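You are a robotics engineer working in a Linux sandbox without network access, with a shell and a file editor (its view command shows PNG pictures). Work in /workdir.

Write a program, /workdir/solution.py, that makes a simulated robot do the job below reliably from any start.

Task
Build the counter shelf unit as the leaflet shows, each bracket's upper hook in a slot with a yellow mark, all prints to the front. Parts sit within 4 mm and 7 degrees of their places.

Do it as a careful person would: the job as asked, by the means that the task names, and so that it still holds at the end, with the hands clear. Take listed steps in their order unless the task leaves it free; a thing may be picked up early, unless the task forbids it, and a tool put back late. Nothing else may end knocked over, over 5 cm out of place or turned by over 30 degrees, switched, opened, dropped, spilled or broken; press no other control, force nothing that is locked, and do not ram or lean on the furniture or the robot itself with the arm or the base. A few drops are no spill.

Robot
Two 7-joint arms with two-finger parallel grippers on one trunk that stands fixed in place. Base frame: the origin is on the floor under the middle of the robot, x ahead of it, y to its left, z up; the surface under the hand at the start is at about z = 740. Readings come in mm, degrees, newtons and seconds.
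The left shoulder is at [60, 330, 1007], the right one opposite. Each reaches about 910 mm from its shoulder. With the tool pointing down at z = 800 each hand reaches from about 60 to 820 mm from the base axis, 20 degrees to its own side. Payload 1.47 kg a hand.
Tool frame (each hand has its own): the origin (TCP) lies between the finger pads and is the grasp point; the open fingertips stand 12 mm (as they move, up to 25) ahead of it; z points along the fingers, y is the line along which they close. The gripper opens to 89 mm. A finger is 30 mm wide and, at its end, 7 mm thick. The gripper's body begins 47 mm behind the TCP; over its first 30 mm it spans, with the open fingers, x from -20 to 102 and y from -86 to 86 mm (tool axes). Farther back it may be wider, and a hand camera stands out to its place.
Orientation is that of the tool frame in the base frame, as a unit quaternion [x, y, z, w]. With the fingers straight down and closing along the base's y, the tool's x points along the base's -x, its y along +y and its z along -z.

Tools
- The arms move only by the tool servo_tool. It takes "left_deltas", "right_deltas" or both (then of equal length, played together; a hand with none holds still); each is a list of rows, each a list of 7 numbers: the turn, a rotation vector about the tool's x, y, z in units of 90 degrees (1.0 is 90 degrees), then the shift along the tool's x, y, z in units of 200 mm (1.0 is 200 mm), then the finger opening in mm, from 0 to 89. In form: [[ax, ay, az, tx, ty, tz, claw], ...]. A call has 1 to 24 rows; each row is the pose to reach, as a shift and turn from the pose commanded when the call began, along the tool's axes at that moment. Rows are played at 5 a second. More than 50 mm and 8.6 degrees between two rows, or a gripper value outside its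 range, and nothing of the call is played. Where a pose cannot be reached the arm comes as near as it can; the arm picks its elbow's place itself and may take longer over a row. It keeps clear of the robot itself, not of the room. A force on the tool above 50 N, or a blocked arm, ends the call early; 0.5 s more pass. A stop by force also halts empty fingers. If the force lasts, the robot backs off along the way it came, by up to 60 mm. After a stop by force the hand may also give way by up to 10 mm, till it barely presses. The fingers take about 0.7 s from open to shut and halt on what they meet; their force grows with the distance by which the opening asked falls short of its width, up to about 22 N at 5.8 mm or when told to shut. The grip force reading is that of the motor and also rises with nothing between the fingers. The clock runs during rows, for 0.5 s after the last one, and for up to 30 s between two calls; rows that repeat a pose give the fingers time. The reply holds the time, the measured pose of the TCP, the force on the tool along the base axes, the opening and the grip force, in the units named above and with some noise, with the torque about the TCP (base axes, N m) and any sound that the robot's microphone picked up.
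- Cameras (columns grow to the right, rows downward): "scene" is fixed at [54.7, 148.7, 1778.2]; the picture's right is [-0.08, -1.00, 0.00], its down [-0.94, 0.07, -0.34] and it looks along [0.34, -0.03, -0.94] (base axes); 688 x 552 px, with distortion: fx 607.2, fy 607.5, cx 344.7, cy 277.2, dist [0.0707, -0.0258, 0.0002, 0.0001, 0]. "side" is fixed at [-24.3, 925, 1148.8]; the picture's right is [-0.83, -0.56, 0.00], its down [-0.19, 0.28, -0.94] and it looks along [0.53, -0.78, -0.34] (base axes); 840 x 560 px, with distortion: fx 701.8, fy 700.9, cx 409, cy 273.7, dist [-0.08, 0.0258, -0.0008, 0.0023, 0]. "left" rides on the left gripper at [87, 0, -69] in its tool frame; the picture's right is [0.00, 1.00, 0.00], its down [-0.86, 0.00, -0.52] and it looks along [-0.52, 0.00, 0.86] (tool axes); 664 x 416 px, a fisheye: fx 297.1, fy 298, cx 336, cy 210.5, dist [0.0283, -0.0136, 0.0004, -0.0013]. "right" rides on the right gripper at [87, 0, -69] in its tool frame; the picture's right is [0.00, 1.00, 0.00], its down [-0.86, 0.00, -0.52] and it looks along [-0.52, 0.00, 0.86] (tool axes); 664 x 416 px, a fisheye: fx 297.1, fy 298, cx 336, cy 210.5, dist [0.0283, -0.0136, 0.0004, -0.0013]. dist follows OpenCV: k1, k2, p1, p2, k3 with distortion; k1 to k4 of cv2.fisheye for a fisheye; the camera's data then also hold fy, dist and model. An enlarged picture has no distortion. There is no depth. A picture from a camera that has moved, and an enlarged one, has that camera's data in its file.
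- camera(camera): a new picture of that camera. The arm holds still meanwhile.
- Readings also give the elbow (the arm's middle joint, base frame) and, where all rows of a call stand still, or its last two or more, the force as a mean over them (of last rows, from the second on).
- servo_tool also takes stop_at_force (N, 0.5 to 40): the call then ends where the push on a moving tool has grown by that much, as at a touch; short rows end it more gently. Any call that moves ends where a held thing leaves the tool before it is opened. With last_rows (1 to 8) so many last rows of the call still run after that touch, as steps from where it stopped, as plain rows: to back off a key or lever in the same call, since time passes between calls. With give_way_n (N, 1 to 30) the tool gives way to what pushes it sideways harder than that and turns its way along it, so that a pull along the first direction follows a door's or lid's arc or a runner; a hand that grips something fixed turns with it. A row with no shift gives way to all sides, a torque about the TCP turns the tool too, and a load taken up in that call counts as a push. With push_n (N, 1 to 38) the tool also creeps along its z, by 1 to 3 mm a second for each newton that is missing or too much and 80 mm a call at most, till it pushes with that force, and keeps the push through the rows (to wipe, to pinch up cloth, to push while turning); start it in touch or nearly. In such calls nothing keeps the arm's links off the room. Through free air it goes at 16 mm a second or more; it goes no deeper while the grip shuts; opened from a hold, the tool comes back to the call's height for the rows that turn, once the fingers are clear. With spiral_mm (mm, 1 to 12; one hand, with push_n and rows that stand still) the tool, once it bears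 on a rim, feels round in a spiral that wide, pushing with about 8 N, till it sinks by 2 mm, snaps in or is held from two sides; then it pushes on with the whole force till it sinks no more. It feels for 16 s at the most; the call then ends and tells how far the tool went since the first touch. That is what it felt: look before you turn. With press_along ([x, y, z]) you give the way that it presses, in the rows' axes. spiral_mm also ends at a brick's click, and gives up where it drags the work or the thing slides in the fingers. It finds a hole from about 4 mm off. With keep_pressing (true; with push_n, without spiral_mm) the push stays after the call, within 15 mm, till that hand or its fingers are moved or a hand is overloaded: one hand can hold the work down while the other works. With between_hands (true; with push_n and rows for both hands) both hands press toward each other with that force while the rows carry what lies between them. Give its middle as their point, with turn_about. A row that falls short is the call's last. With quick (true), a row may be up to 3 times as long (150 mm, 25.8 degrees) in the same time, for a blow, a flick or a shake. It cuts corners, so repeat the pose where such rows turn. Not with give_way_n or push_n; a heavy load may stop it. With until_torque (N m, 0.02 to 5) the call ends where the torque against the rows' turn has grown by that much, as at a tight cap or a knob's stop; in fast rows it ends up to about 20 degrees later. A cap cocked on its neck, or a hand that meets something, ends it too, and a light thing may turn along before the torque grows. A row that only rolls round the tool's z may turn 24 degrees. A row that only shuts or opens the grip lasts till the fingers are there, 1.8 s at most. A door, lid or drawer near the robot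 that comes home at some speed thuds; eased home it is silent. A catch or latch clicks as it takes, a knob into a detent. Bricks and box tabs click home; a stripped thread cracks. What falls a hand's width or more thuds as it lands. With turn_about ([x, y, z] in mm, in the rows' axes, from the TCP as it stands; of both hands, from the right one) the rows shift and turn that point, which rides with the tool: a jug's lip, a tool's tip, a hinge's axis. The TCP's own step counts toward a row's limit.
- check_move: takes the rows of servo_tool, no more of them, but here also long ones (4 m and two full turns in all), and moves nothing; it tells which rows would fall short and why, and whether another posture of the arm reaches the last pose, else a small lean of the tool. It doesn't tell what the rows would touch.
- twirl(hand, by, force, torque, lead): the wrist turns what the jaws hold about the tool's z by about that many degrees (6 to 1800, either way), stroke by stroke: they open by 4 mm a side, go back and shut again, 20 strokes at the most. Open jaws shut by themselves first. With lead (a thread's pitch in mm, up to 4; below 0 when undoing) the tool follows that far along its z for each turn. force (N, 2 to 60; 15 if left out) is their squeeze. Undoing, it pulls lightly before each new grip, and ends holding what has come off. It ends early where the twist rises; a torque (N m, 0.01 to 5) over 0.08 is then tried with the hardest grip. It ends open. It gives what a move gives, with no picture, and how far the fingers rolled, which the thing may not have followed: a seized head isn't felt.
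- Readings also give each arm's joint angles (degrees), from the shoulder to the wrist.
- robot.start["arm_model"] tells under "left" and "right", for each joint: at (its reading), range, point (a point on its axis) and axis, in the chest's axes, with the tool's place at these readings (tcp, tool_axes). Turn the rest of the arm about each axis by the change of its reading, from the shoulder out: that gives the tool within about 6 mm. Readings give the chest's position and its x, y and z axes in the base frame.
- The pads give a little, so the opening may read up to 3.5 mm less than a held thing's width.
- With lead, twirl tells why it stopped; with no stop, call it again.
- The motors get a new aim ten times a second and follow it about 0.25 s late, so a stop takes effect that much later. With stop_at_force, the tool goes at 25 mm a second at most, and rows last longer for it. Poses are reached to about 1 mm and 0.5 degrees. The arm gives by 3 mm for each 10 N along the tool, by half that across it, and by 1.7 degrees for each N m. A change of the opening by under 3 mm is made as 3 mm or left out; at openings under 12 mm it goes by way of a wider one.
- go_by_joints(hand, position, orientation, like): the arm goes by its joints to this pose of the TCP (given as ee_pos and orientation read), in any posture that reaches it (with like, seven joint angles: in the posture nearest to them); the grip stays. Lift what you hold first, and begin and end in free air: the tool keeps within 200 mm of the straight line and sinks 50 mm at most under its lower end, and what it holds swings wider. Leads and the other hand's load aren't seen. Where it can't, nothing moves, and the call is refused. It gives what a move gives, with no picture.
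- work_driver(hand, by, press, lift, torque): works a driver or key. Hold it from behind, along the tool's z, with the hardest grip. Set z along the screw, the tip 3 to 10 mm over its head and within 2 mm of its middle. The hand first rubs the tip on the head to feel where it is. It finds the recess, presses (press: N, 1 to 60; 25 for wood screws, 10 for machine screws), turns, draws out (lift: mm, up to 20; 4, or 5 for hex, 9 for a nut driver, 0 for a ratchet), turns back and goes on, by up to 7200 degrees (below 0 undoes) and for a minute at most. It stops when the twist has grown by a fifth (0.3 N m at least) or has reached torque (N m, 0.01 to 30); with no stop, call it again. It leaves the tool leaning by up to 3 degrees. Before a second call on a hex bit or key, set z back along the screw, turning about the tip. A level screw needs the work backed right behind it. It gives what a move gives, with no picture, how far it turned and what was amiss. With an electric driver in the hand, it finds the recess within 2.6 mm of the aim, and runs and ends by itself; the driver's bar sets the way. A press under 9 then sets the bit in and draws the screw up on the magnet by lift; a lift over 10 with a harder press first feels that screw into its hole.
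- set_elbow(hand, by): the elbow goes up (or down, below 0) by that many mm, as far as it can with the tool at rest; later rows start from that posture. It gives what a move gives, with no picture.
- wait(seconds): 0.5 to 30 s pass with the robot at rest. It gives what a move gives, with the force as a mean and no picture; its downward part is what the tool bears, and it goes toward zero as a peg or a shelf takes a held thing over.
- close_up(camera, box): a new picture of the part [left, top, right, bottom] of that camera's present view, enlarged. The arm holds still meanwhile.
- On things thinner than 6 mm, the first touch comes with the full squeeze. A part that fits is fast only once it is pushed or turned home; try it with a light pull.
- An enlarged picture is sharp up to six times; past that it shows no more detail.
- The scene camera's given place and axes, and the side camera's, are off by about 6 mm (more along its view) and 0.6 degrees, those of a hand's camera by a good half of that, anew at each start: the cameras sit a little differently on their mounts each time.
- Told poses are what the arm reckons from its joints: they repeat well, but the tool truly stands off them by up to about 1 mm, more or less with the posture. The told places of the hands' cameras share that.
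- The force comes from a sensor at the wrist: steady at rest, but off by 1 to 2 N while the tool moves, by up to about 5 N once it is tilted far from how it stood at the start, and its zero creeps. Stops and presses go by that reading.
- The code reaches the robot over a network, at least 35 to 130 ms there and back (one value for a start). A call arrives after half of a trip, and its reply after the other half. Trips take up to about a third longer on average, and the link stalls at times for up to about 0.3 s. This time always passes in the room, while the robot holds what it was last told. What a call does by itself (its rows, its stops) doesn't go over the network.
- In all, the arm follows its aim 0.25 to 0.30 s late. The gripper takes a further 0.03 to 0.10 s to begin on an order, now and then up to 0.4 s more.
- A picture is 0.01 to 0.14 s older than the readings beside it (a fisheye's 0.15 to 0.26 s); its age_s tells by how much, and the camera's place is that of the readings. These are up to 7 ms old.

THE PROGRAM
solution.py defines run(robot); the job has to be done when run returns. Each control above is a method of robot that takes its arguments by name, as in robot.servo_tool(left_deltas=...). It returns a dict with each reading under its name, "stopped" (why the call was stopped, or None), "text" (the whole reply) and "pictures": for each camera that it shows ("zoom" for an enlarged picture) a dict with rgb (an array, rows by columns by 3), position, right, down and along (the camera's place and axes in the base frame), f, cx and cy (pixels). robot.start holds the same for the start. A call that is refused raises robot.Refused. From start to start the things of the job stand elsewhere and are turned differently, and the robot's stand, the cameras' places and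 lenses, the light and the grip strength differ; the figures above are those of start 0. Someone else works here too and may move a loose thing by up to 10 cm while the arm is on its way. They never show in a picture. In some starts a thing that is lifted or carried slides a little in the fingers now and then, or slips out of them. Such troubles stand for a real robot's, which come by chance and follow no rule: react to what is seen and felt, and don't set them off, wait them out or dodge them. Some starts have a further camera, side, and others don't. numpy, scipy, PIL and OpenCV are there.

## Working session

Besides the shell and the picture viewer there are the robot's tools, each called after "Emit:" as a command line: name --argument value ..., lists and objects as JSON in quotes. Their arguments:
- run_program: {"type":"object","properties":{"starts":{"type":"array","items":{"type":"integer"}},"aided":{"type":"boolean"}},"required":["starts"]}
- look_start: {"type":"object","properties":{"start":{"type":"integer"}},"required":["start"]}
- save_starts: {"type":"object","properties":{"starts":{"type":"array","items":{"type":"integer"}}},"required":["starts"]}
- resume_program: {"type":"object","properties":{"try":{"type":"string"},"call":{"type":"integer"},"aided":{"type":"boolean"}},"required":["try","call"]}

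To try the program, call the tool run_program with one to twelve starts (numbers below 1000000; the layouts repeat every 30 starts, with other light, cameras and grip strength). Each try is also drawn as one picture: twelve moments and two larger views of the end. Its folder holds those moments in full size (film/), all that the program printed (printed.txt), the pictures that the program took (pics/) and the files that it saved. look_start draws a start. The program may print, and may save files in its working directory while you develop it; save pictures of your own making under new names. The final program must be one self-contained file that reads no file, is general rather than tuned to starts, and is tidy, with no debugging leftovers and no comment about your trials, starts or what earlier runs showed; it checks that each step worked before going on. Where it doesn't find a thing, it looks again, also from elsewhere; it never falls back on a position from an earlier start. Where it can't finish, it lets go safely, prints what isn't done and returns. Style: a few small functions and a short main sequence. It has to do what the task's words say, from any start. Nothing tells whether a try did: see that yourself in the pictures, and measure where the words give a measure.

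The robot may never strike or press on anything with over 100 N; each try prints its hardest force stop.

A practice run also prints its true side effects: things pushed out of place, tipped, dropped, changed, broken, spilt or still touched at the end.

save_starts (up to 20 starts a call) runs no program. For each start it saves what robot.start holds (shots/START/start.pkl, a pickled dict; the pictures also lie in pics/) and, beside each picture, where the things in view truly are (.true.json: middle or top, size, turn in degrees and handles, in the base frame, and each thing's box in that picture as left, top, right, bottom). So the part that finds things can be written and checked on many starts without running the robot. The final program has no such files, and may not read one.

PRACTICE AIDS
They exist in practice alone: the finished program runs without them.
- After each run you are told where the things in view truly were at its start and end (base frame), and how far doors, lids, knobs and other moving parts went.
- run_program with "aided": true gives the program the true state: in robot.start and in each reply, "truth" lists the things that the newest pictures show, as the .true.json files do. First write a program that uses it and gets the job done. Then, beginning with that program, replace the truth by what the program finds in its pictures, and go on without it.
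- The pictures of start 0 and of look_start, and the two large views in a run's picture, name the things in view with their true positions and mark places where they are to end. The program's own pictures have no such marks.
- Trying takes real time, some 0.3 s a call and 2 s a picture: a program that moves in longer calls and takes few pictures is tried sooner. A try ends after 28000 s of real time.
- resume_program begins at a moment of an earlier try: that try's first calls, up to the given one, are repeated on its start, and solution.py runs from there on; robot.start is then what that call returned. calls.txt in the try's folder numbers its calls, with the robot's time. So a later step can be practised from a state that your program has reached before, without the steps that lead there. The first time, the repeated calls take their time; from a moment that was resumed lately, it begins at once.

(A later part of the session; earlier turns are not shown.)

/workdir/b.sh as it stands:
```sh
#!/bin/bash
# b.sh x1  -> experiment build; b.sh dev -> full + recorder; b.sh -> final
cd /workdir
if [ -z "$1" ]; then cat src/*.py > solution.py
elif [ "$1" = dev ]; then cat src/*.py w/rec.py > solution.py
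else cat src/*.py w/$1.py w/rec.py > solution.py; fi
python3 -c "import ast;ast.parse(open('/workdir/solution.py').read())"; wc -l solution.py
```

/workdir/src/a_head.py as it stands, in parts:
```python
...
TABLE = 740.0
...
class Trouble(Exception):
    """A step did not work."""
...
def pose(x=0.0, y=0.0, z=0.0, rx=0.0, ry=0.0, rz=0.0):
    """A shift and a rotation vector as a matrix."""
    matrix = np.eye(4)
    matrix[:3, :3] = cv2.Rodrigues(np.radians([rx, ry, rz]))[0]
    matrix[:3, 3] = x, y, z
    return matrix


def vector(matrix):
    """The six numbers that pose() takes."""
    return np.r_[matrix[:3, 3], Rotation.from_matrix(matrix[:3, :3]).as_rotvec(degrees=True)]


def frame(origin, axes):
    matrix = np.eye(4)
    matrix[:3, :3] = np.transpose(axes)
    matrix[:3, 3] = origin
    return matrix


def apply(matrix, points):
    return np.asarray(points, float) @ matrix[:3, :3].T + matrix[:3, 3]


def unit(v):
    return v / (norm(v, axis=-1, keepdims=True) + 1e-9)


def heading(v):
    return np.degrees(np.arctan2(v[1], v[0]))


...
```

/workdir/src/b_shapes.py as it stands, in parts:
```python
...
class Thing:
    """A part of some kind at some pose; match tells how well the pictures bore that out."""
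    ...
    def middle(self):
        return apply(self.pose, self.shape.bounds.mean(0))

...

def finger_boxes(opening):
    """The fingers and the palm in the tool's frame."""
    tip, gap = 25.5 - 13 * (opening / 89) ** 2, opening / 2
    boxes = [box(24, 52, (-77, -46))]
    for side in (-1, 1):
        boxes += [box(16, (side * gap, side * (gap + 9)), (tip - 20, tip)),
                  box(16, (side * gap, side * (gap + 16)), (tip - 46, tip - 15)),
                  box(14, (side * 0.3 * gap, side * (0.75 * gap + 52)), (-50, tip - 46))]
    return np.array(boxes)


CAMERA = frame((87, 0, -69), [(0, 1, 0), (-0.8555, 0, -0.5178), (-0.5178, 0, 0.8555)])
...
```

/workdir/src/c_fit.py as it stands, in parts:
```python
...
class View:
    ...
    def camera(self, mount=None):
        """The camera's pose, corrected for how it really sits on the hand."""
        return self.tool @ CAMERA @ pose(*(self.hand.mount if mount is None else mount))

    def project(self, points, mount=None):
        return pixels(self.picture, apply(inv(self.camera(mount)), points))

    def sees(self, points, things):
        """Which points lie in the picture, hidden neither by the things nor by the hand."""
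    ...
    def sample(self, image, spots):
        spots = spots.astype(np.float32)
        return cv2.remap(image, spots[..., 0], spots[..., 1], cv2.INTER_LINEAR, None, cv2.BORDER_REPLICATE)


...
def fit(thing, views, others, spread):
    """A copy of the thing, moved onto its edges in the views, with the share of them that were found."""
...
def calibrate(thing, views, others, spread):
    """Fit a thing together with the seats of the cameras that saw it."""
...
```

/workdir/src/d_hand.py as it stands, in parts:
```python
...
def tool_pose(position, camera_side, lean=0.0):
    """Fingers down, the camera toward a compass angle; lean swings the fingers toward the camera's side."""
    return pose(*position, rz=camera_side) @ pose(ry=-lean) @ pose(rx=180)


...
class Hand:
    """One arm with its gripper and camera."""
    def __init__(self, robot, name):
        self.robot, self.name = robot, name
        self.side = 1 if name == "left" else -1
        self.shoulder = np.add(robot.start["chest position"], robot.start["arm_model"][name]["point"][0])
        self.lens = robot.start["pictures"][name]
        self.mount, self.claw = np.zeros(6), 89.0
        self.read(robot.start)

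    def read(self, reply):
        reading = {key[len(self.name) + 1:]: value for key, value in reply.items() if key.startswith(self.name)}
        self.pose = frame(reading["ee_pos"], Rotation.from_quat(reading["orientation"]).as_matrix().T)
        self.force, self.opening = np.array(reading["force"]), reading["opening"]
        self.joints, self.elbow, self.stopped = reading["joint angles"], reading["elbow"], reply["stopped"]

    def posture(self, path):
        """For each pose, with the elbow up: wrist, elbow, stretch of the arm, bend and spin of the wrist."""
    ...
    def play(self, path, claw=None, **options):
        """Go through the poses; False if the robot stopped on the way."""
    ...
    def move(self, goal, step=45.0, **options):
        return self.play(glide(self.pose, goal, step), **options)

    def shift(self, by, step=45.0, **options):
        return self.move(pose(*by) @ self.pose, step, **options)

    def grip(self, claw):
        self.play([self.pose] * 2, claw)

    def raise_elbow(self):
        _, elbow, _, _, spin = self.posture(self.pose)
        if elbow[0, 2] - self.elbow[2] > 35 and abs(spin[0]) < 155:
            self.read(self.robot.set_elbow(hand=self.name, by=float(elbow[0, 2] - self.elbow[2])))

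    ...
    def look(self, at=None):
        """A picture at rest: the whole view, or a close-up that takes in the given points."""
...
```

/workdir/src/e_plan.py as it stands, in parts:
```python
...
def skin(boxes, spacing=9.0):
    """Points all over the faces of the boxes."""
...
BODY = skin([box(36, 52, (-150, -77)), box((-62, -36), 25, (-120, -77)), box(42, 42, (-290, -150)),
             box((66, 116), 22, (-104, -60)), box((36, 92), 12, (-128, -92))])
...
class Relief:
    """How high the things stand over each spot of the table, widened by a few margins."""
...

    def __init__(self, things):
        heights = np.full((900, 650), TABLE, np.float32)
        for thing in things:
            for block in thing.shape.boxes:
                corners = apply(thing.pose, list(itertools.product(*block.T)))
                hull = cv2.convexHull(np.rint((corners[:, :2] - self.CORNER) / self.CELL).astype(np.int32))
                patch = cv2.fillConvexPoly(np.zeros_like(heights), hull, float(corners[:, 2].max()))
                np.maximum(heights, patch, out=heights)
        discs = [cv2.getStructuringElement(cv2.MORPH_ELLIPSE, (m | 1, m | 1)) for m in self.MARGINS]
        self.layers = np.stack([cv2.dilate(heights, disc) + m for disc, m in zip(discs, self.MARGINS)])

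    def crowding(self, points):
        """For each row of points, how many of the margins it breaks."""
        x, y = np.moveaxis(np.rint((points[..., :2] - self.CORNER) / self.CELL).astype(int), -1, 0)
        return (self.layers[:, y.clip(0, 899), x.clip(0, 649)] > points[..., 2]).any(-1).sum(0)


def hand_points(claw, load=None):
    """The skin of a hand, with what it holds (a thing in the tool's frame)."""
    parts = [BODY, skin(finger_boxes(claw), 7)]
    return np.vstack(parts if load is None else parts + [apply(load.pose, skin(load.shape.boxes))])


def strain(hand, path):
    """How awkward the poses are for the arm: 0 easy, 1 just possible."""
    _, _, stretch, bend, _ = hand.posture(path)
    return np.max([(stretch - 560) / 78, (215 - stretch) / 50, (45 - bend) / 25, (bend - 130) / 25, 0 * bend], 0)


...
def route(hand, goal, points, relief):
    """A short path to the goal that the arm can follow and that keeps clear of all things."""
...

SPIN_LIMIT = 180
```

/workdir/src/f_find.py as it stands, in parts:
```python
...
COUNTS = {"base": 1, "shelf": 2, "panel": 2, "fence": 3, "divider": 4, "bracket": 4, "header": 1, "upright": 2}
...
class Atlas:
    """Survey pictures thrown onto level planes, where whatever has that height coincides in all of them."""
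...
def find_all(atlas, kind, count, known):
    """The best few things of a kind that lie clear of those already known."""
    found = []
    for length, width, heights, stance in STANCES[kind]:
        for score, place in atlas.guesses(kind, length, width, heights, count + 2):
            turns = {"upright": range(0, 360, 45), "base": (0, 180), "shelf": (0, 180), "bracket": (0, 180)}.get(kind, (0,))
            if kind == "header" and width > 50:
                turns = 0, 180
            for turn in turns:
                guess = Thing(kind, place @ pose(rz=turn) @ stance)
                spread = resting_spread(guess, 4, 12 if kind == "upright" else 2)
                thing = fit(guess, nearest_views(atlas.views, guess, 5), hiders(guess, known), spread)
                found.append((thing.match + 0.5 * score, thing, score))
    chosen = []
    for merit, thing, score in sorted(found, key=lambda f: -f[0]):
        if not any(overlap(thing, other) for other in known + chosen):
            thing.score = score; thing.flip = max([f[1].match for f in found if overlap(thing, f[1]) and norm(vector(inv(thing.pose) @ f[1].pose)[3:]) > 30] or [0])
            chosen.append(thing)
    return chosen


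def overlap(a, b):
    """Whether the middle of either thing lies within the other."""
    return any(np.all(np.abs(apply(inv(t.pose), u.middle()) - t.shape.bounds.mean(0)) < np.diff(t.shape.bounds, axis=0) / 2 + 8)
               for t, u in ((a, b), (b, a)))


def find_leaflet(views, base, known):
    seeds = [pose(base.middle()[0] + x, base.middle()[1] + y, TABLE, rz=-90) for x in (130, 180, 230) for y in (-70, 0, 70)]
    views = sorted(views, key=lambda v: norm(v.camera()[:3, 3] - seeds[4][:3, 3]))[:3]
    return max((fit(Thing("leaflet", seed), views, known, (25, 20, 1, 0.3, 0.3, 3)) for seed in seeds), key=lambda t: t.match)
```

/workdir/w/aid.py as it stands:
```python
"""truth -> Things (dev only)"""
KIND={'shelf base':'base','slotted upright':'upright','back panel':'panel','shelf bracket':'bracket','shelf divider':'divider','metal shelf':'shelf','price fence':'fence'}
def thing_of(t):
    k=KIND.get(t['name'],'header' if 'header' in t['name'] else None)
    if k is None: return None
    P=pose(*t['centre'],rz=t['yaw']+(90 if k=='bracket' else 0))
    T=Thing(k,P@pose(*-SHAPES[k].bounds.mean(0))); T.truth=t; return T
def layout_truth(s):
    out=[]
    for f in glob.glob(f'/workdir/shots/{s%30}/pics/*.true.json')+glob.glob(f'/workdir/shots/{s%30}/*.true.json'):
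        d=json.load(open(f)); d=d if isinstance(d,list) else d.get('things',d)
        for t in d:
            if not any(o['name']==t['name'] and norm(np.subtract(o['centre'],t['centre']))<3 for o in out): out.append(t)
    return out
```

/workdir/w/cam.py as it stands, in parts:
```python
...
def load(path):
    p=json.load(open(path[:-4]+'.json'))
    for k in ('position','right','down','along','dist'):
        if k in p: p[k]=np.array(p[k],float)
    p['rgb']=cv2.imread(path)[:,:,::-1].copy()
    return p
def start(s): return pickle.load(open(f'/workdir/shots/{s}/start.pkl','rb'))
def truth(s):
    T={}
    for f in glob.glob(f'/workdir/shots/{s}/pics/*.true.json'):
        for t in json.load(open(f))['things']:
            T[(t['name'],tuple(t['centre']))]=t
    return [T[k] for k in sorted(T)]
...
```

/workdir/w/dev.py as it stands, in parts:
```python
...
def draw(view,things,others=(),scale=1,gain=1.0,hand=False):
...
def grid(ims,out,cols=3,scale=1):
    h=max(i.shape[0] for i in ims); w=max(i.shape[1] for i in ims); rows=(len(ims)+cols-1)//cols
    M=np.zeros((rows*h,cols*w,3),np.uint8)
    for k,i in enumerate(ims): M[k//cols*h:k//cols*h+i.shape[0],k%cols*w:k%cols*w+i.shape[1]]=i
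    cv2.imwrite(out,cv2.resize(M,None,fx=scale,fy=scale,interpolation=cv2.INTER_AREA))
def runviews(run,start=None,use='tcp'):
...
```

View /workdir/pics/t.png

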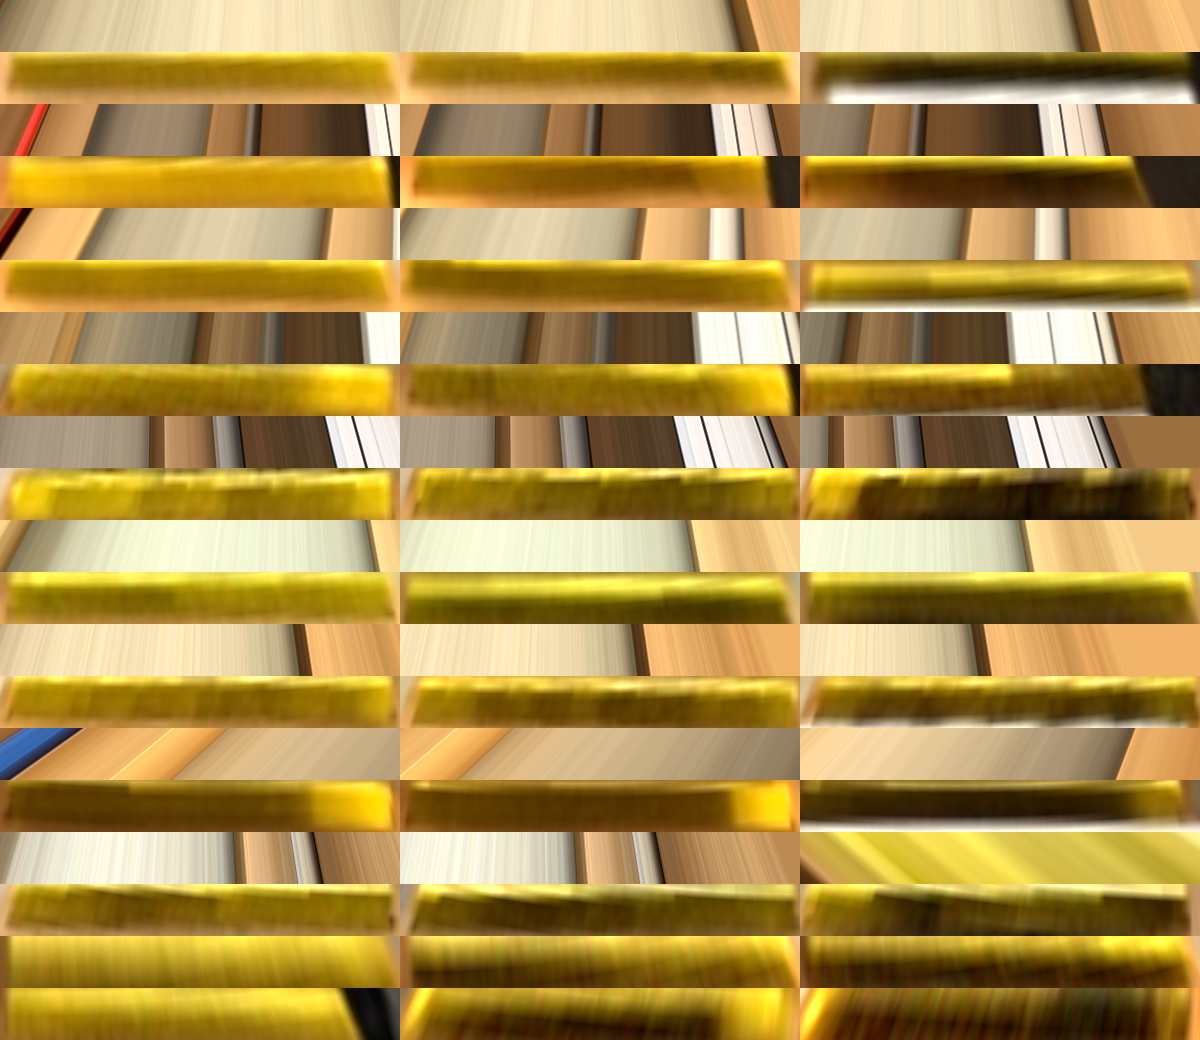

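```bash
cd /workdir
python3 - <<'E'
s=open('src/e_plan.py').read()
a=s.index('    def __init__(self, things):'); b=s.index('        discs =')
s=s[:a]+'''    def __init__(self, things, area):
        """Outside the area, where nothing is known, things are taken to stand tall."""
        blocks = [apply(t.pose, list(itertools.product(*block.T))) for t in things for block in t.shape.boxes]
        heights, known = np.full((900, 650), TABLE, np.float32), np.zeros((900, 650), np.uint8)
        for corners in sorted(blocks, key=lambda c: c[:, 2].max()):
            cv2.fillConvexPoly(heights, self.outline(corners), float(corners[:, 2].max()))
        cv2.fillConvexPoly(known, self.outline(area), 1)
        heights = np.maximum(heights, np.where(cv2.dilate(known, np.ones((61, 61))), TABLE, TABLE + 170).astype(np.float32))
'''+s[b:]
s=s.replace('''    def crowding(self, points):''','''    def outline(self, points):
        return cv2.convexHull(np.rint((points[:, :2] - self.CORNER) / self.CELL).astype(np.int32))

    def crowding(self, points):''')
s=s.replace('''    parts = [BODY, skin(finger_boxes(claw), 7)]
''','''    fingers = skin(finger_boxes(claw), 7)
    parts = [BODY, fingers[fingers[:, 2] < fingers[:, 2].max() - 4]]
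''')
s=s.replace('SPIN_LIMIT = 180','SPIN_LIMIT = 185')
open('src/e_plan.py','w').write(s)

s=open('src/d_hand.py').read()
s=s.replace("self.mount, self.claw = np.zeros(6), 89.0","self.mount, self.claw, self.load = np.zeros(6), 89.0, None\n        self.home = tool_pose((250, self.side * 590, 1190), self.side * 40, 20)")
s=s.replace('''    def grip(self, claw):''','''    def close_in(self, goal, point=(0, 0, 0), tolerance=0.3):
        """Correct the pose until a point in the tool's frame is where the goal puts it."""
        for attempt in range(7):
            off = apply(goal, point) - apply(self.pose, point)
            if attempt < 2 and norm(vector(inv(goal) @ self.pose)[3:]) > 0.4:
                self.move(goal)
            elif norm(off) > tolerance:
                self.shift(off)
            else:
                break
        if norm(apply(goal, point) - apply(self.pose, point)) > 3:
            raise Trouble("the arm cannot get there")

    def held(self):
        """What the hand holds, in the base frame."""
        return [Thing(self.load.kind, self.pose @ self.load.pose)] if self.load else []

    def grip(self, claw):''')
open('src/d_hand.py','w').write(s)

s=open('src/b_shapes.py').read()
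s=s.replace('''def finger_boxes(opening):
    """The fingers and the palm in the tool's frame."""
    tip, gap = 25.5 - 13 * (opening / 89) ** 2, opening / 2''','''def fingertip(opening):
    return 25.5 - 13 * (opening / 89) ** 2


def finger_boxes(opening):
    """The fingers and the palm in the tool's frame."""
    tip, gap = fingertip(opening), opening / 2''')
open('src/b_shapes.py','w').write(s)
s=open('src/f_find.py').read()
s=s.replace('''                found.append((thing.match + 0.5 * score, thing, score))
    chosen = []
    for merit, thing, score in sorted(found, key=lambda f: -f[0]):
        if not any(overlap(thing, other) for other in known + chosen):
            thing.score = score; thing.flip = max([f[1].match for f in found if overlap(thing, f[1]) and norm(vector(inv(thing.pose) @ f[1].pose)[3:]) > 30] or [0])
            chosen.append(thing)
    return chosen''','''                found.append((thing.match + 0.5 * score, thing))
    chosen = []
    for merit, thing in sorted(found, key=lambda f: -f[0]):
        if merit > 0.48 and not any(overlap(thing, other) for other in known + chosen):
            chosen.append(thing)
    return chosen[:count]''')
s+='''

# The face that carries a print or marks: its points along the part, across it, and half the part's thickness
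FACES = {"fence": (np.arange(-92, 92, 0.7), np.arange(18, 28.5, 0.7), 1.5),
         "header": (np.arange(-110, 110, 0.7), np.arange(25, 65, 0.7), 2.0),
         "upright": (np.arange(50, 225, 0.7), np.arange(-8, 8.1, 0.7), 10.0)}


def face_colours(thing, side, view, others):
    """The log colours of a thing's front (-1) or back (1) in a picture, and which of them show."""
    along, across, half = FACES[thing.kind]
    x, z = np.meshgrid(along, across)[::-1 if thing.kind == "upright" else 1]
    points = apply(thing.pose, np.dstack([x, np.full_like(x, side * half), z]))
    seen = view.sees(points.reshape(-1, 3), [thing, *others]).reshape(x.shape)
    facing = side * unit(view.camera()[:3, 3] - thing.middle()) @ thing.pose[:3, 1]
    colours = cv2.GaussianBlur(view.sample(view.rgb, view.project(points)), (0, 0), 1.3)
    return np.log(colours + 0.05 * np.median(view.rgb) + 2), seen & (facing > 0.2)


def pattern(thing, side, views, others):
    """How strongly a face is patterned; None if no picture shows it."""
    strengths = []
    for view in views:
        colours, seen = face_colours(thing, side, view, others)
        if seen.mean() > 0.4:
            strengths.append(np.percentile(norm(colours - cv2.blur(colours, (35, 1)), axis=-1)[seen], 90))
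    return np.mean(strengths) if strengths else None
'''
open('src/f_find.py','w').write(s)
E
cat > src/g_bench.py <<'E'

# ---------------------------------------------------------------- the bench

SURVEY = {"right": [(380, -300, 0), (610, -280, 0), (600, -30, 0), (380, -50, 0), (230, -230, 80)],
          "left": [(380, 460, 0), (610, 430, 0), (610, 170, 0), (380, 200, 0), (240, 160, -80)]}
GAZES = np.array([pose(rz=side) @ pose(rx=roll) @ tool_pose((0, 0, 0), 0, lean)
                  for side in range(0, 360, 20) for lean in range(-20, 61, 10) for roll in (-30, -15, 0, 15, 30)])


class Bench:
    """The hands, and what is known of the things before them."""

    def __init__(self, robot):
        self.hands = [Hand(robot, "left"), Hand(robot, "right")]
        self.loose, self.built, self.fixed = [], [], []
        self.area = apply(pose(550, 100), [(x, y, 0) for x in (-400, 400) for y in (-700, 700)])

    def things(self):
        return self.loose + self.built + self.fixed

    def relief(self, *without):
        return Relief([t for t in self.things() if t not in without], self.area)

    def travel(self, hand, goal):
        """Bring a hand through free air to a pose."""
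        path = route(hand, goal, hand_points(hand.claw, hand.load), self.relief())
        if not hand.play(path):
            raise Trouble("the hand met something on its way")
        hand.raise_elbow()
        hand.close_in(goal, tolerance=1.5)

    def park(self, hand):
        if norm(hand.pose[:3, 3] - hand.home[:3, 3]) > 10:
            self.travel(hand, hand.home)

    def go(self, hand, goal):
        """Travel, with the other hand out of the way unless it holds something."""
        for other in self.hands:
            if other is not hand and other.load is None:
                self.park(other)
        self.travel(hand, goal)

    def overview(self, shift=0.0):
        """Pictures of the whole table from above."""
        views = []
        for hand in self.hands[::-1]:
            for x, y, side in SURVEY[hand.name]:
                self.go(hand, tool_pose((x - abs(shift), y + shift, 1160), side, 25))
                views.append(hand.look())
        return views

    def gaze(self, hand, target, azimuth, slope, side=None):
        """An easy pose whose camera sees a point from about the given direction, or None."""
        relief, points = self.relief(), hand_points(hand.claw, hand.load)
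        for steeper, distance in sorted(itertools.product((0, 10, 20, 30), (280, 340, 410, 480)), key=lambda c: 8 * c[0] + c[1]):
            back = pose(rz=azimuth, ry=0) @ pose(ry=-min(slope + steeper, 88))
            poses = GAZES.copy()
            poses[:, :3, 3] = target + distance * back[:3, 0] - poses[:, :3, :3] @ CAMERA[:3, 3]
            sight = -back[:3, 0] @ poses[:, :3, :3] @ CAMERA[:3, :3]
            turn = poses[:, :3, 0] @ (hand.pose if side is None else pose(rz=side))[:3, 0]
            cost = 2 * strain(hand, poses) + (3 if side is not None else 0.5) * (1 - turn) + poses[:, 2, 2] - 6 * sight[:, 2]
            good = (strain(hand, poses) < 0.8) & (np.abs(hand.posture(poses)[4]) < 160)
            good &= (np.abs(sight[:, 0]) < 0.45) & (sight[:, 1] > -0.4) & (sight[:, 1] < 0.03)
            best = poses[good][np.argsort(cost[good])[:25]]
            best = best[crowding(hand, best, points, relief) == 0] if len(best) else best
            if len(best):
                return best[0]
        return None

    def close_ups(self, hand, thing, azimuths, slope=50):
        views = []
        for azimuth in azimuths:
            goal = self.gaze(hand, thing.middle(), azimuth, slope)
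            if goal is not None:
                self.go(hand, goal)
                views.append(hand.look(thing.corners()))
        return views

    def nearest_hand(self, thing):
        """The left hand, unless the thing is well over on the right."""
        return min(self.hands, key=lambda h: norm(thing.middle() - h.shoulder) - 60 * h.side)


def take_stock(bench):
    """Find the base, the leaflet and every part."""
    for hand in bench.hands:
        hand.shift((0, 0, 1130 - hand.pose[2, 3]))
    views = bench.overview()
    atlas, found = Atlas(views), []
    for kind, count in COUNTS.items():
        found += find_all(atlas, kind, count, found)
    bench.built, bench.loose = found[:1], found[1:]
    bench.fixed = [find_leaflet(views, found[0], found)]
    bench.area = np.vstack([t.corners() for t in found])


def seat_cameras(bench):
    """Learn how the cameras sit on the hands by looking at the base from all round."""
    base, views = bench.built[0], []
    for hand in bench.hands[::-1]:
        away = heading(base.middle() - hand.shoulder)
        for spin, azimuth in ((-130, -150), (-45, -100), (45, 100), (130, 150)):
            goal = bench.gaze(hand, base.middle(), away + azimuth, 65, away + spin)
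            if goal is not None:
                bench.go(hand, goal)
                views.append(hand.look(base.corners()))
    calibrate(base, views, bench.loose, (5, 5, 1, 0.05, 0.05, 2))
E
cat > w/x4.py <<'E'
def run(robot):
    b=Bench(robot); _pk.dump(robot.start.get('truth'),open('truth.pkl','wb'))
    _TAG[0]='survey'; take_stock(b)
    print([(t.kind[:3],round(t.match,2)) for t in b.things()])
    _TAG[0]='calib'; seat_cameras(b)
    print(vector(b.built[0].pose),[h.mount for h in b.hands])
    _pk.dump([(t.kind,t.pose) for t in b.things()],open('things.pkl','wb'))
    seen={}
    for i,t in enumerate(b.things()):
        if t in b.loose and t.kind not in('divider','panel'):
            seen[t.kind]=seen.get(t.kind,0)+1
            if t.kind=='bracket' and seen[t.kind]>1: continue
            _TAG[0]='in%d'%i; az=heading(t.pose[:3,1])+(20 if t.kind=='upright' else 0)
            print(t.kind,len(b.close_ups(b.nearest_hand(t),t,(az,az+180))),end=' ')
E
./b.sh x4
```

```text
920 solution.py
```

Emit:
run_program --starts '[2,30,43,58]' --aided true

```text
start 2: the program ran to its end; ended at 258 s after 134 calls; force stops 0; side effects: none; picture: runs/016_start2/film.png
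truly, at the start (base frame, mm): shelf base middle [488.0, 205.0, 761.0], turned -92.0 degrees; slotted upright middle [622.0, 0.0, 856.0], turned 4.0 degrees; back panel middle [408.0, -47.0, 794.0], turned -88.0 degrees; slotted upright middle [602.0, 139.0, 856.0], turned -124.0 degrees; back panel middle [463.0, -45.0, 794.0], turned -88.0 degrees; shelf bracket middle [312.0, 299.0, 765.0], turned -94.0 degrees; shelf divider middle [327.0, 330.0, 764.0], turned -4.0 degrees; shelf bracket middle [307.0, 238.0, 765.0], turned -94.0 degrees; shelf divider middle [323.0, 268.0, 764.0], turned -4.0 degrees; metal shelf middle [296.0, 486.0, 757.0], turned -96.0 degrees; price fence middle [313.0, -50.0, 761.0], turned -88.0 degrees; shelf bracket middle [303.0, 176.0, 765.0], turned -94.0 degrees; shelf divider middle [318.0, 206.0, 764.0], turned -4.0 degrees; shelf bracket middle [299.0, 114.0, 765.0], turned -94.0 degrees; shelf divider middle [314.0, 144.0, 764.0], turned -4.0 degrees; metal shelf middle [427.0, 489.0, 757.0], turned -92.0 degrees
truly, at the end (base frame, mm): shelf base middle [488.0, 205.0, 761.0], turned -92.0 degrees; slotted upright middle [622.0, 0.0, 856.0], turned 4.0 degrees; back panel middle [408.0, -47.0, 794.0], turned -88.0 degrees; slotted upright middle [602.0, 139.0, 856.0], turned -124.0 degrees; back panel middle [463.0, -45.0, 794.0], turned -88.0 degrees; shelf bracket middle [312.0, 299.0, 765.0], turned -94.0 degrees; shelf divider middle [327.0, 330.0, 764.0], turned -4.0 degrees; shelf bracket middle [307.0, 238.0, 765.0], turned -94.0 degrees; shelf divider middle [323.0, 268.0, 764.0], turned -4.0 degrees; metal shelf middle [296.0, 486.0, 757.0], turned -96.0 degrees; price fence middle [313.0, -50.0, 761.0],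 turned -88.0 degrees; shelf bracket middle [303.0, 176.0, 765.0], turned -94.0 degrees; shelf divider middle [318.0, 206.0, 764.0], turned -4.0 degrees; shelf bracket middle [299.0, 114.0, 765.0], turned -94.0 degrees; shelf divider middle [314.0, 144.0, 764.0], turned -4.0 degrees; metal shelf middle [427.0, 489.0, 757.0], turned -92.0 degrees
[('she', 0.5), ('she', 0.48), ('pan', 0.61), ('pan', 0.59), ('fen', 0.62), ('fen', 0.58), ('fen', 0.58), ('div', 0.57), ('div', 0.54), ('div', 0.52), ('div', 0.52), ('bra', 0.56), ('bra', 0.56), ('bra', 0.53), ('bra', 0.52), ('hea', 0.63), ('upr', 0.58), ('upr', 0.57), ('bas', 0.56), ('lea', 0.41)]
[535.55 204.61 737.47  -0.64  -0.01 -91.83] [array([ 1.17, -0.9 ,  0.77,  0.01, -0.07,  0.04]), array([ 0.08, -1.33,  2.09,  0.13, -0.03, -0.12])]
shelf 2 shelf 2 fence 2 fence 2 fence 2 bracket 2 header 2 upright 2 upright 2 calls 134 sim 257.4 real 201 cpu 30

start 30: the program ran to its end; ended at 295 s after 163 calls; force stops 0; side effects: none; picture: runs/016_start30/film.png
truly, at the start (base frame, mm): shelf base middle [544.0, 154.0, 761.0], turned 8.0 degrees; slotted upright middle [651.0, -86.0, 856.0], turned 101.0 degrees; back panel middle [418.0, -147.0, 794.0], turned -90.0 degrees; slotted upright middle [655.0, -214.0, 856.0], turned -4.0 degrees; back panel middle [473.0, -147.0, 794.0], turned -90.0 degrees; shelf bracket middle [303.0, 199.0, 765.0], turned -95.0 degrees; shelf divider middle [318.0, 230.0, 764.0], turned -5.0 degrees; shelf bracket middle [298.0, 137.0, 765.0], turned -95.0 degrees; shelf divider middle [313.0, 168.0, 764.0], turned -5.0 degrees; metal shelf middle [292.0, 381.0, 757.0], turned -94.0 degrees; price fence middle [322.0, -147.0, 761.0], turned -90.0 degrees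; shelf bracket middle [293.0, 76.0, 765.0], turned -95.0 degrees; shelf divider middle [308.0, 106.0, 764.0], turned -5.0 degrees; shelf bracket middle [288.0, 14.0, 765.0], turned -95.0 degrees; shelf divider middle [303.0, 44.0, 764.0], turned -5.0 degrees; metal shelf middle [460.0, 406.0, 757.0], turned -91.0 degrees
truly, at the end (base frame, mm): shelf base middle [544.0, 154.0, 761.0], turned 8.0 degrees; slotted upright middle [651.0, -86.0, 856.0], turned 101.0 degrees; back panel middle [418.0, -147.0, 794.0], turned -90.0 degrees; slotted upright middle [655.0, -214.0, 856.0], turned -4.0 degrees; back panel middle [473.0, -147.0, 794.0], turned -90.0 degrees; shelf bracket middle [303.0, 199.0, 765.0], turned -95.0 degrees; shelf divider middle [318.0, 230.0, 764.0], turned -5.0 degrees; shelf bracket middle [298.0, 137.0, 765.0], turned -95.0 degrees; shelf divider middle [313.0, 168.0, 764.0], turned -5.0 degrees; metal shelf middle [292.0, 381.0, 757.0], turned -94.0 degrees; price fence middle [322.0, -147.0, 761.0], turned -90.0 degrees; shelf bracket middle [293.0, 76.0, 765.0], turned -95.0 degrees; shelf divider middle [308.0, 106.0, 764.0], turned -5.0 degrees; shelf bracket middle [288.0, 14.0, 765.0], turned -95.0 degrees; shelf divider middle [303.0, 44.0, 764.0], turned -5.0 degrees; metal shelf middle [460.0, 406.0, 757.0], turned -91.0 degrees
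[('she', 0.46), ('she', 0.42), ('pan', 0.45), ('pan', 0.38), ('fen', 0.59), ('fen', 0.5), ('fen', 0.46), ('div', 0.48), ('div', 0.47), ('div', 0.47), ('div', 0.47), ('bra', 0.48), ('bra', 0.46), ('hea', 0.58), ('upr', 0.56), ('upr', 0.46), ('bas', 0.47), ('lea', 0.36)]
[547.2  203.71 737.4    1.36  -0.44   8.78] [array([ 3.4 ,  1.77, -1.14, -0.14,  0.27,  0.06]), array([ 0.57, -0.09,  3.09, -0.02,  0.04,  0.  ])]
shelf 2 shelf 2 fence 2 fence 2 fence 2 bracket 2 header 2 upright 2 upright 2 calls 163 sim 295.1 real 225 cpu 30

start 43: the program crashed; ended at 177 s after 93 calls; force stops 0; side effects: none; picture: runs/016_start43/film.png
truly, at the start (base frame, mm): shelf base middle [532.0, 80.0, 761.0], turned 3.0 degrees; slotted upright middle [622.0, -70.0, 856.0], turned 61.0 degrees; back panel middle [424.0, -153.0, 794.0], turned -90.0 degrees; slotted upright middle [242.0, -142.0, 856.0], turned -57.0 degrees; back panel middle [479.0, -153.0, 794.0], turned -90.0 degrees; shelf bracket middle [293.0, 186.0, 765.0], turned -89.0 degrees; shelf divider middle [305.0, 217.0, 764.0], turned 1.0 degrees; shelf bracket middle [294.0, 124.0, 765.0], turned -89.0 degrees; shelf divider middle [307.0, 156.0, 764.0], turned 1.0 degrees; metal shelf middle [304.0, 407.0, 757.0], turned -83.0 degrees; price fence middle [329.0, -153.0, 761.0], turned -90.0 degrees; shelf bracket middle [295.0, 62.0, 765.0], turned -89.0 degrees; shelf divider middle [308.0, 94.0, 764.0], turned 1.0 degrees; shelf bracket middle [297.0, 0.0, 765.0], turned -89.0 degrees; shelf divider middle [309.0, 32.0, 764.0], turned 1.0 degrees; metal shelf middle [430.0, 408.0, 757.0], turned -88.0 degrees
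truly, at the end (base frame, mm): shelf base middle [532.0, 80.0, 761.0], turned 3.0 degrees; slotted upright middle [622.0, -70.0, 856.0], turned 61.0 degrees; back panel middle [424.0, -153.0, 794.0], turned -90.0 degrees; slotted upright middle [242.0, -142.0, 856.0], turned -57.0 degrees; back panel middle [479.0, -153.0, 794.0], turned -90.0 degrees; shelf bracket middle [293.0, 186.0, 765.0], turned -89.0 degrees; shelf divider middle [305.0, 217.0, 764.0], turned 1.0 degrees; shelf bracket middle [294.0, 124.0, 765.0], turned -89.0 degrees; shelf divider middle [307.0, 156.0, 764.0], turned 1.0 degrees; metal shelf middle [304.0, 407.0, 757.0], turned -83.0 degrees; price fence middle [329.0, -153.0, 761.0], turned -90.0 degrees; shelf bracket middle [295.0, 62.0, 765.0], turned -89.0 degrees; shelf divider middle [308.0, 94.0, 764.0], turned 1.0 degrees; shelf bracket middle [297.0, 0.0, 765.0], turned -89.0 degrees; shelf divider middle [309.0, 32.0, 764.0], turned 1.0 degrees; metal shelf middle [430.0, 408.0, 757.0], turned -88.0 degrees
[('she', 0.47), ('she', 0.48), ('pan', 0.54), ('pan', 0.52), ('fen', 0.64), ('fen', 0.6), ('fen', 0.58), ('div', 0.54), ('div', 0.56), ('div', 0.52), ('div', 0.53), ('bra', 0.54), ('bra', 0.54), ('bra', 0.55), ('bra', 0.5), ('hea', 0.5), ('upr', 0.48), ('bas', 0.53), ('lea', 0.47)]
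[529.6  126.58 738.83   0.74  -0.42   3.14] [array([-1.95, -0.65, -0.14,  0.07, -0.11, -0.02]), array([ 1.25,  0.25, -0.38, -0.04, -0.02, -0.07])]
shelf 2 Traceback (most recent call last):
  File "<frozen runpy>", line 203, in _run_module_as_main
  File "<frozen runpy>", line 88, in _run_code
  File "solution.py", line 920, in run
    _run0(SPY); print('calls',SPY.n,'sim',SPY.time,'real %.0f cpu %.0f'%(_tm.time()-t,_tm.process_time()-c))
    ~~~~~^^^^^
  File "solution.py", line 894, in run
    print(t.kind,len(b.close_ups(b.nearest_hand(t),t,(az,az+180))),end=' ')
                     ~~~~~~~~~~~^^^^^^^^^^^^^^^^^^^^^^^^^^^^^^^^^
  File "solution.py", line 848, in close_ups
    self.go(hand, goal)
    ~~~~~~~^^^^^^^^^^^^
  File "solution.py", line 814, in go
    self.travel(hand, goal)
    ~~~~~~~~~~~^^^^^^^^^^^^
  File "solution.py", line 803, in travel
    hand.close_in(goal, tolerance=1.5)
    ~~~~~~~~~~~~~^^^^^^^^^^^^^^^^^^^^^
  File "solution.py", line 481, in close_in
    raise Trouble("the arm cannot get there")
<run_path>.Trouble: the arm cannot get there

start 58: the program ran to its end; ended at 272 s after 150 calls; force stops 0; side effects: none; picture: runs/016_start58/film.png
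truly, at the start (base frame, mm): shelf base middle [710.0, 114.0, 761.0], turned -83.0 degrees; slotted upright middle [827.0, 130.0, 856.0], turned -97.0 degrees; back panel middle [617.0, -147.0, 794.0], turned -90.0 degrees; slotted upright middle [854.0, -179.0, 856.0], turned -32.0 degrees; back panel middle [672.0, -147.0, 794.0], turned -90.0 degrees; shelf bracket middle [501.0, 212.0, 765.0], turned -88.0 degrees; shelf divider middle [513.0, 244.0, 764.0], turned 2.0 degrees; shelf bracket middle [503.0, 150.0, 765.0], turned -88.0 degrees; shelf divider middle [515.0, 182.0, 764.0], turned 2.0 degrees; metal shelf middle [507.0, 406.0, 757.0], turned -89.0 degrees; price fence middle [522.0, -147.0, 761.0], turned -90.0 degrees; shelf bracket middle [506.0, 88.0, 765.0], turned -88.0 degrees; shelf divider middle [518.0, 120.0, 764.0], turned 2.0 degrees; shelf bracket middle [508.0, 26.0, 765.0], turned -88.0 degrees; shelf divider middle [520.0, 58.0, 764.0], turned 2.0 degrees; metal shelf middle [668.0, 397.0, 757.0], turned -94.0 degrees
truly, at the end (base frame, mm): shelf base middle [710.0, 114.0, 761.0], turned -83.0 degrees; slotted upright middle [827.0, 130.0, 856.0], turned -97.0 degrees; back panel middle [617.0, -147.0, 794.0], turned -90.0 degrees; slotted upright middle [854.0, -179.0, 856.0], turned -32.0 degrees; back panel middle [672.0, -147.0, 794.0], turned -90.0 degrees; shelf bracket middle [501.0, 212.0, 765.0], turned -88.0 degrees; shelf divider middle [513.0, 244.0, 764.0], turned 2.0 degrees; shelf bracket middle [503.0, 150.0, 765.0], turned -88.0 degrees; shelf divider middle [515.0, 182.0, 764.0], turned 2.0 degrees; metal shelf middle [507.0, 406.0, 757.0], turned -89.0 degrees; price fence middle [522.0, -147.0, 761.0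], turned -90.0 degrees; shelf bracket middle [506.0, 88.0, 765.0], turned -88.0 degrees; shelf divider middle [518.0, 120.0, 764.0], turned 2.0 degrees; shelf bracket middle [508.0, 26.0, 765.0], turned -88.0 degrees; shelf divider middle [520.0, 58.0, 764.0], turned 2.0 degrees; metal shelf middle [668.0, 397.0, 757.0], turned -94.0 degrees
[('she', 0.55), ('she', 0.53), ('pan', 0.65), ('pan', 0.63), ('fen', 0.6), ('fen', 0.56), ('fen', 0.53), ('div', 0.53), ('div', 0.49), ('div', 0.44), ('div', 0.4), ('bra', 0.46), ('bra', 0.47), ('bra', 0.43), ('bra', 0.43), ('hea', 0.49), ('upr', 0.51), ('upr', 0.47), ('bas', 0.51), ('lea', 0.42)]
[758.23 121.75 744.41   1.49  -2.54 -83.53] [array([-0.62,  4.35,  1.42, -0.31, -0.01, -0.13]), array([ 2.41,  3.83, -3.71, -0.25,  0.22,  0.07])]
shelf 2 shelf 2 fence 2 fence 2 fence 2 bracket 2 header 1 upright 1 upright 1 calls 150 sim 271.7 real 210 cpu 29
```

```bash
cd /workdir; tail -5 runs/016_start43/calls.txt | cut -c1-300; cat > w/t3.py <<'E'
exec(open('/workdir/w/dev.py').read()); exec(open('/workdir/w/aid.py').read())
ims=[]
for s in (2,30,43,58):
    V,H=runviews(16,s); K=[Thing(k,p) for k,p in pickle.load(open(f'runs/016_start{s}/things.pkl','rb'))]
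    B=[t for t in K if t.kind=='base'][0]; tr=[thing_of(t) for t in pickle.load(open(f'runs/016_start{s}/truth.pkl','rb'))][0]
    print(s,vector(tr.pose))
    for v in V:
        if v.tag=='calib':
            f=fit(tr,[v],[t for t in K if t is not B],(4,4,3,.5,.5,2)); print('  ',v.log['hand'],'%.2f'%f.match,vector(inv(tr.pose)@f.pose),apply(inv(tr.pose),v.camera()[:3,3]).round(),np.round(v.log['joints']))
            if s in(2,58): ims.append(draw(v,[f],gain=1.4))
grid(ims,'pics/t.png',cols=5,scale=.55)
E
python3 w/t3.py
```

```text
89 173.9 s servo_tool
90 174.7 s servo_tool
91 175.5 s servo_tool
92 176.3 s servo_tool
93 177.1 s servo_tool
2 [536.97 203.29 739.5   -0.    -0.   -92.  ]
   right 0.67 [-1.56 -2.41  1.32 -0.09 -0.3   0.14] [117. -63. 273.] [ 19.  38.  49.  83. -44.  66. 157.]
   right 0.72 [-0.28 -2.17  0.63 -0.13 -0.21  0.12] [ 85.  32. 273.] [21. 26. 29. 94. -2. 52. 47.]
   right 0.67 [-0.33 -1.66  1.22  0.12  0.18  0.22] [ -54. -154.  272.] [ 28.  28.  38.  92. -34.  60. -23.]
   right 0.71 [-0.78 -1.03  0.47 -0.31  0.26  0.11] [  46. -158.  273.] [  29.   30.   25.   86.   -3.   54. -128.]
   left 0.72 [-0.72  0.58 -2.26 -0.06 -0.02  0.57] [  31. -162.  272.] [  50.  -18.  -39.  140.    8.   48. -134.]
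   left 0.64 [-2.72 -0.76 -1.9  -0.32 -0.14  0.57] [107. -97. 272.] [ 22. -22.   7. 145. -14.  50. -23.]
   left 0.74 [ 0.39 -1.51 -2.05  0.04 -0.04  0.61] [-118.  -39.  272.] [  6. -21.   0. 145.  14.  46.  37.]
   left 0.62 [ 0.41  0.22 -2.38  0.21 -0.1   0.64] [ -83. -134.  272.] [ -8. -12.  23. 132.   5.  58. 132.]
30 [537.18 202.52 739.5    0.     0.     8.  ]
   right 0.67 [ 2.51 -3.91  1.67 -0.15 -0.28  0.28] [ -34. -152.  271.] [-112.  -32.  154.   84.    6.   54.  124.]
   right 0.66 [3.89 0.22 2.19 0.13 0.04 0.27] [  65. -149.  273.] [-116.  -32.  149.   86.   28.   57.   44.]
   right 0.74 [-3.39  1.87  0.11 -0.19  0.2   0.21] [-74.  38. 272.] [-104.  -30.  149.   89.    7.   53.  -54.]
   right 0.70 [-4.41 -2.28  0.89 -0.54  0.12  0.19] [-106.  -56.  273.] [-120.  -33.  152.   84.   35.   63. -139.]
   left 0.72 [-4.19 -8.06 -1.9  -0.24  0.39  0.37] [-106.  -51.  272.] [  65.    7.  -48.  115.    6.   60. -145.]
   left 0.66 [ 9.13 -4.16 -0.28 -0.3  -0.57  0.18] [ -59. -138.  272.] [ 65.  -9. -34. 131. -23.  51. -15.]
   left 0.65 [ 3.35  5.07 -6.26 -0.61 -0.15  0.45] [ 46.  70. 273.] [ 55.  -8. -43. 130.   6.  43.  49.]
   left 0.75 [-7.21  1.61 -2.55 -0.15  0.22  0.36] [-53.  57. 272.] [ 51.   5. -33. 116.   3.  59. 136.]
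43 [529.44 128.93 739.5    0.     0.     3.  ]
   right 0.73 [ 0.84 -3.78 -1.13 -0.16  0.27  0.28] [ -45. -161.  273.] [-116.  -27.  150.   89.   14.   68.  132.]
   right 0.69 [ 0.11 -2.15 -1.15 -0.37  0.2   0.41] [  55. -156.  274.] [-118.  -15.  151.  108.   21.   49.   42.]
   right 0.76 [-0.21 -3.08 -0.81 -0.26 -0.28  0.18] [-87.  28. 274.] [-104.  -15.  148.  108.   -1.   47.  -54.]
   right 0.68 [-0.38 -3.91 -0.19  0.05 -0.12  0.22] [-117.  -68.  274.] [-114.  -26.  149.   90.   15.   68. -148.]
   left 0.66 [ 0.37  0.34 -0.15 -0.06  0.08 -0.05] [-118.  -50.  274.] [  67.    7.  -41.  114.    5.   61. -136.]
   left 0.61 [-1.65 -1.05 -0.37  0.03  0.23 -0.13] [ -78. -141.  275.] [ 67.  -5. -30. 128. -18.  47. -32.]
   left 0.67 [-0.41 -4.1   0.19 -0.66 -0.23 -0.06] [ 43.  58. 274.] [ 63.  -6. -43. 129.  10.  46.  34.]
   left 0.70 [ 1.75 -2.59  0.37 -0.16 -0.6  -0.01] [-56.  51. 274.] [ 56.   0. -25. 124. -14.  46. 140.]
58 [758.63 119.97 739.5    0.     0.   -83.  ]
   right 0.65 [ 1.81  5.34  0.19 -0.15 -0.42 -0.53] [  97. -105.  279.] [-128.  -38.  161.   80.   -5.   36.  106.]
   right 0.61 [-3.53  3.99 -1.18 -0.26 -0.04 -0.38] [111.  -8. 280.] [-132.  -43.  152.   75.   31.   43.   15.]
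   right 0.66 [-6.04 -0.56 -2.41 -0.03  0.45 -0.17] [ -97. -113.  279.] [-119.  -42.  151.   77.   17.   42.  -30.]
   right 0.66 [-2.34 -3.97 -4.63 -0.37  0.06 -0.22] [  -8. -160.  279.] [-130.  -41.  152.   74.   40.   44. -130.]
   left 0.69 [ 2.8  -7.99  3.36 -0.47 -0.21 -0.52] [   7. -161.  279.] [  35.   29.  -26.   87.   25.   57. -139.]
   left 0.66 [ 8.06 -2.12  3.59 -0.37 -0.71 -0.57] [  95. -111.  280.] [ 56.  32. -42.  89.  17.  54. -68.]
   left 0.73 [-4.41  6.69  4.43 -0.03 -0.12 -0.29] [-117.  -12.  280.] [ 54.  38. -57.  88.  46.  65.  28.]
   left 0.52 [-0.74  1.38 -3.93 -0.46 -0.13 -0.47] [-100. -110.  280.] [ 43.  32. -27.  85.  -3.  58. 124.]
```

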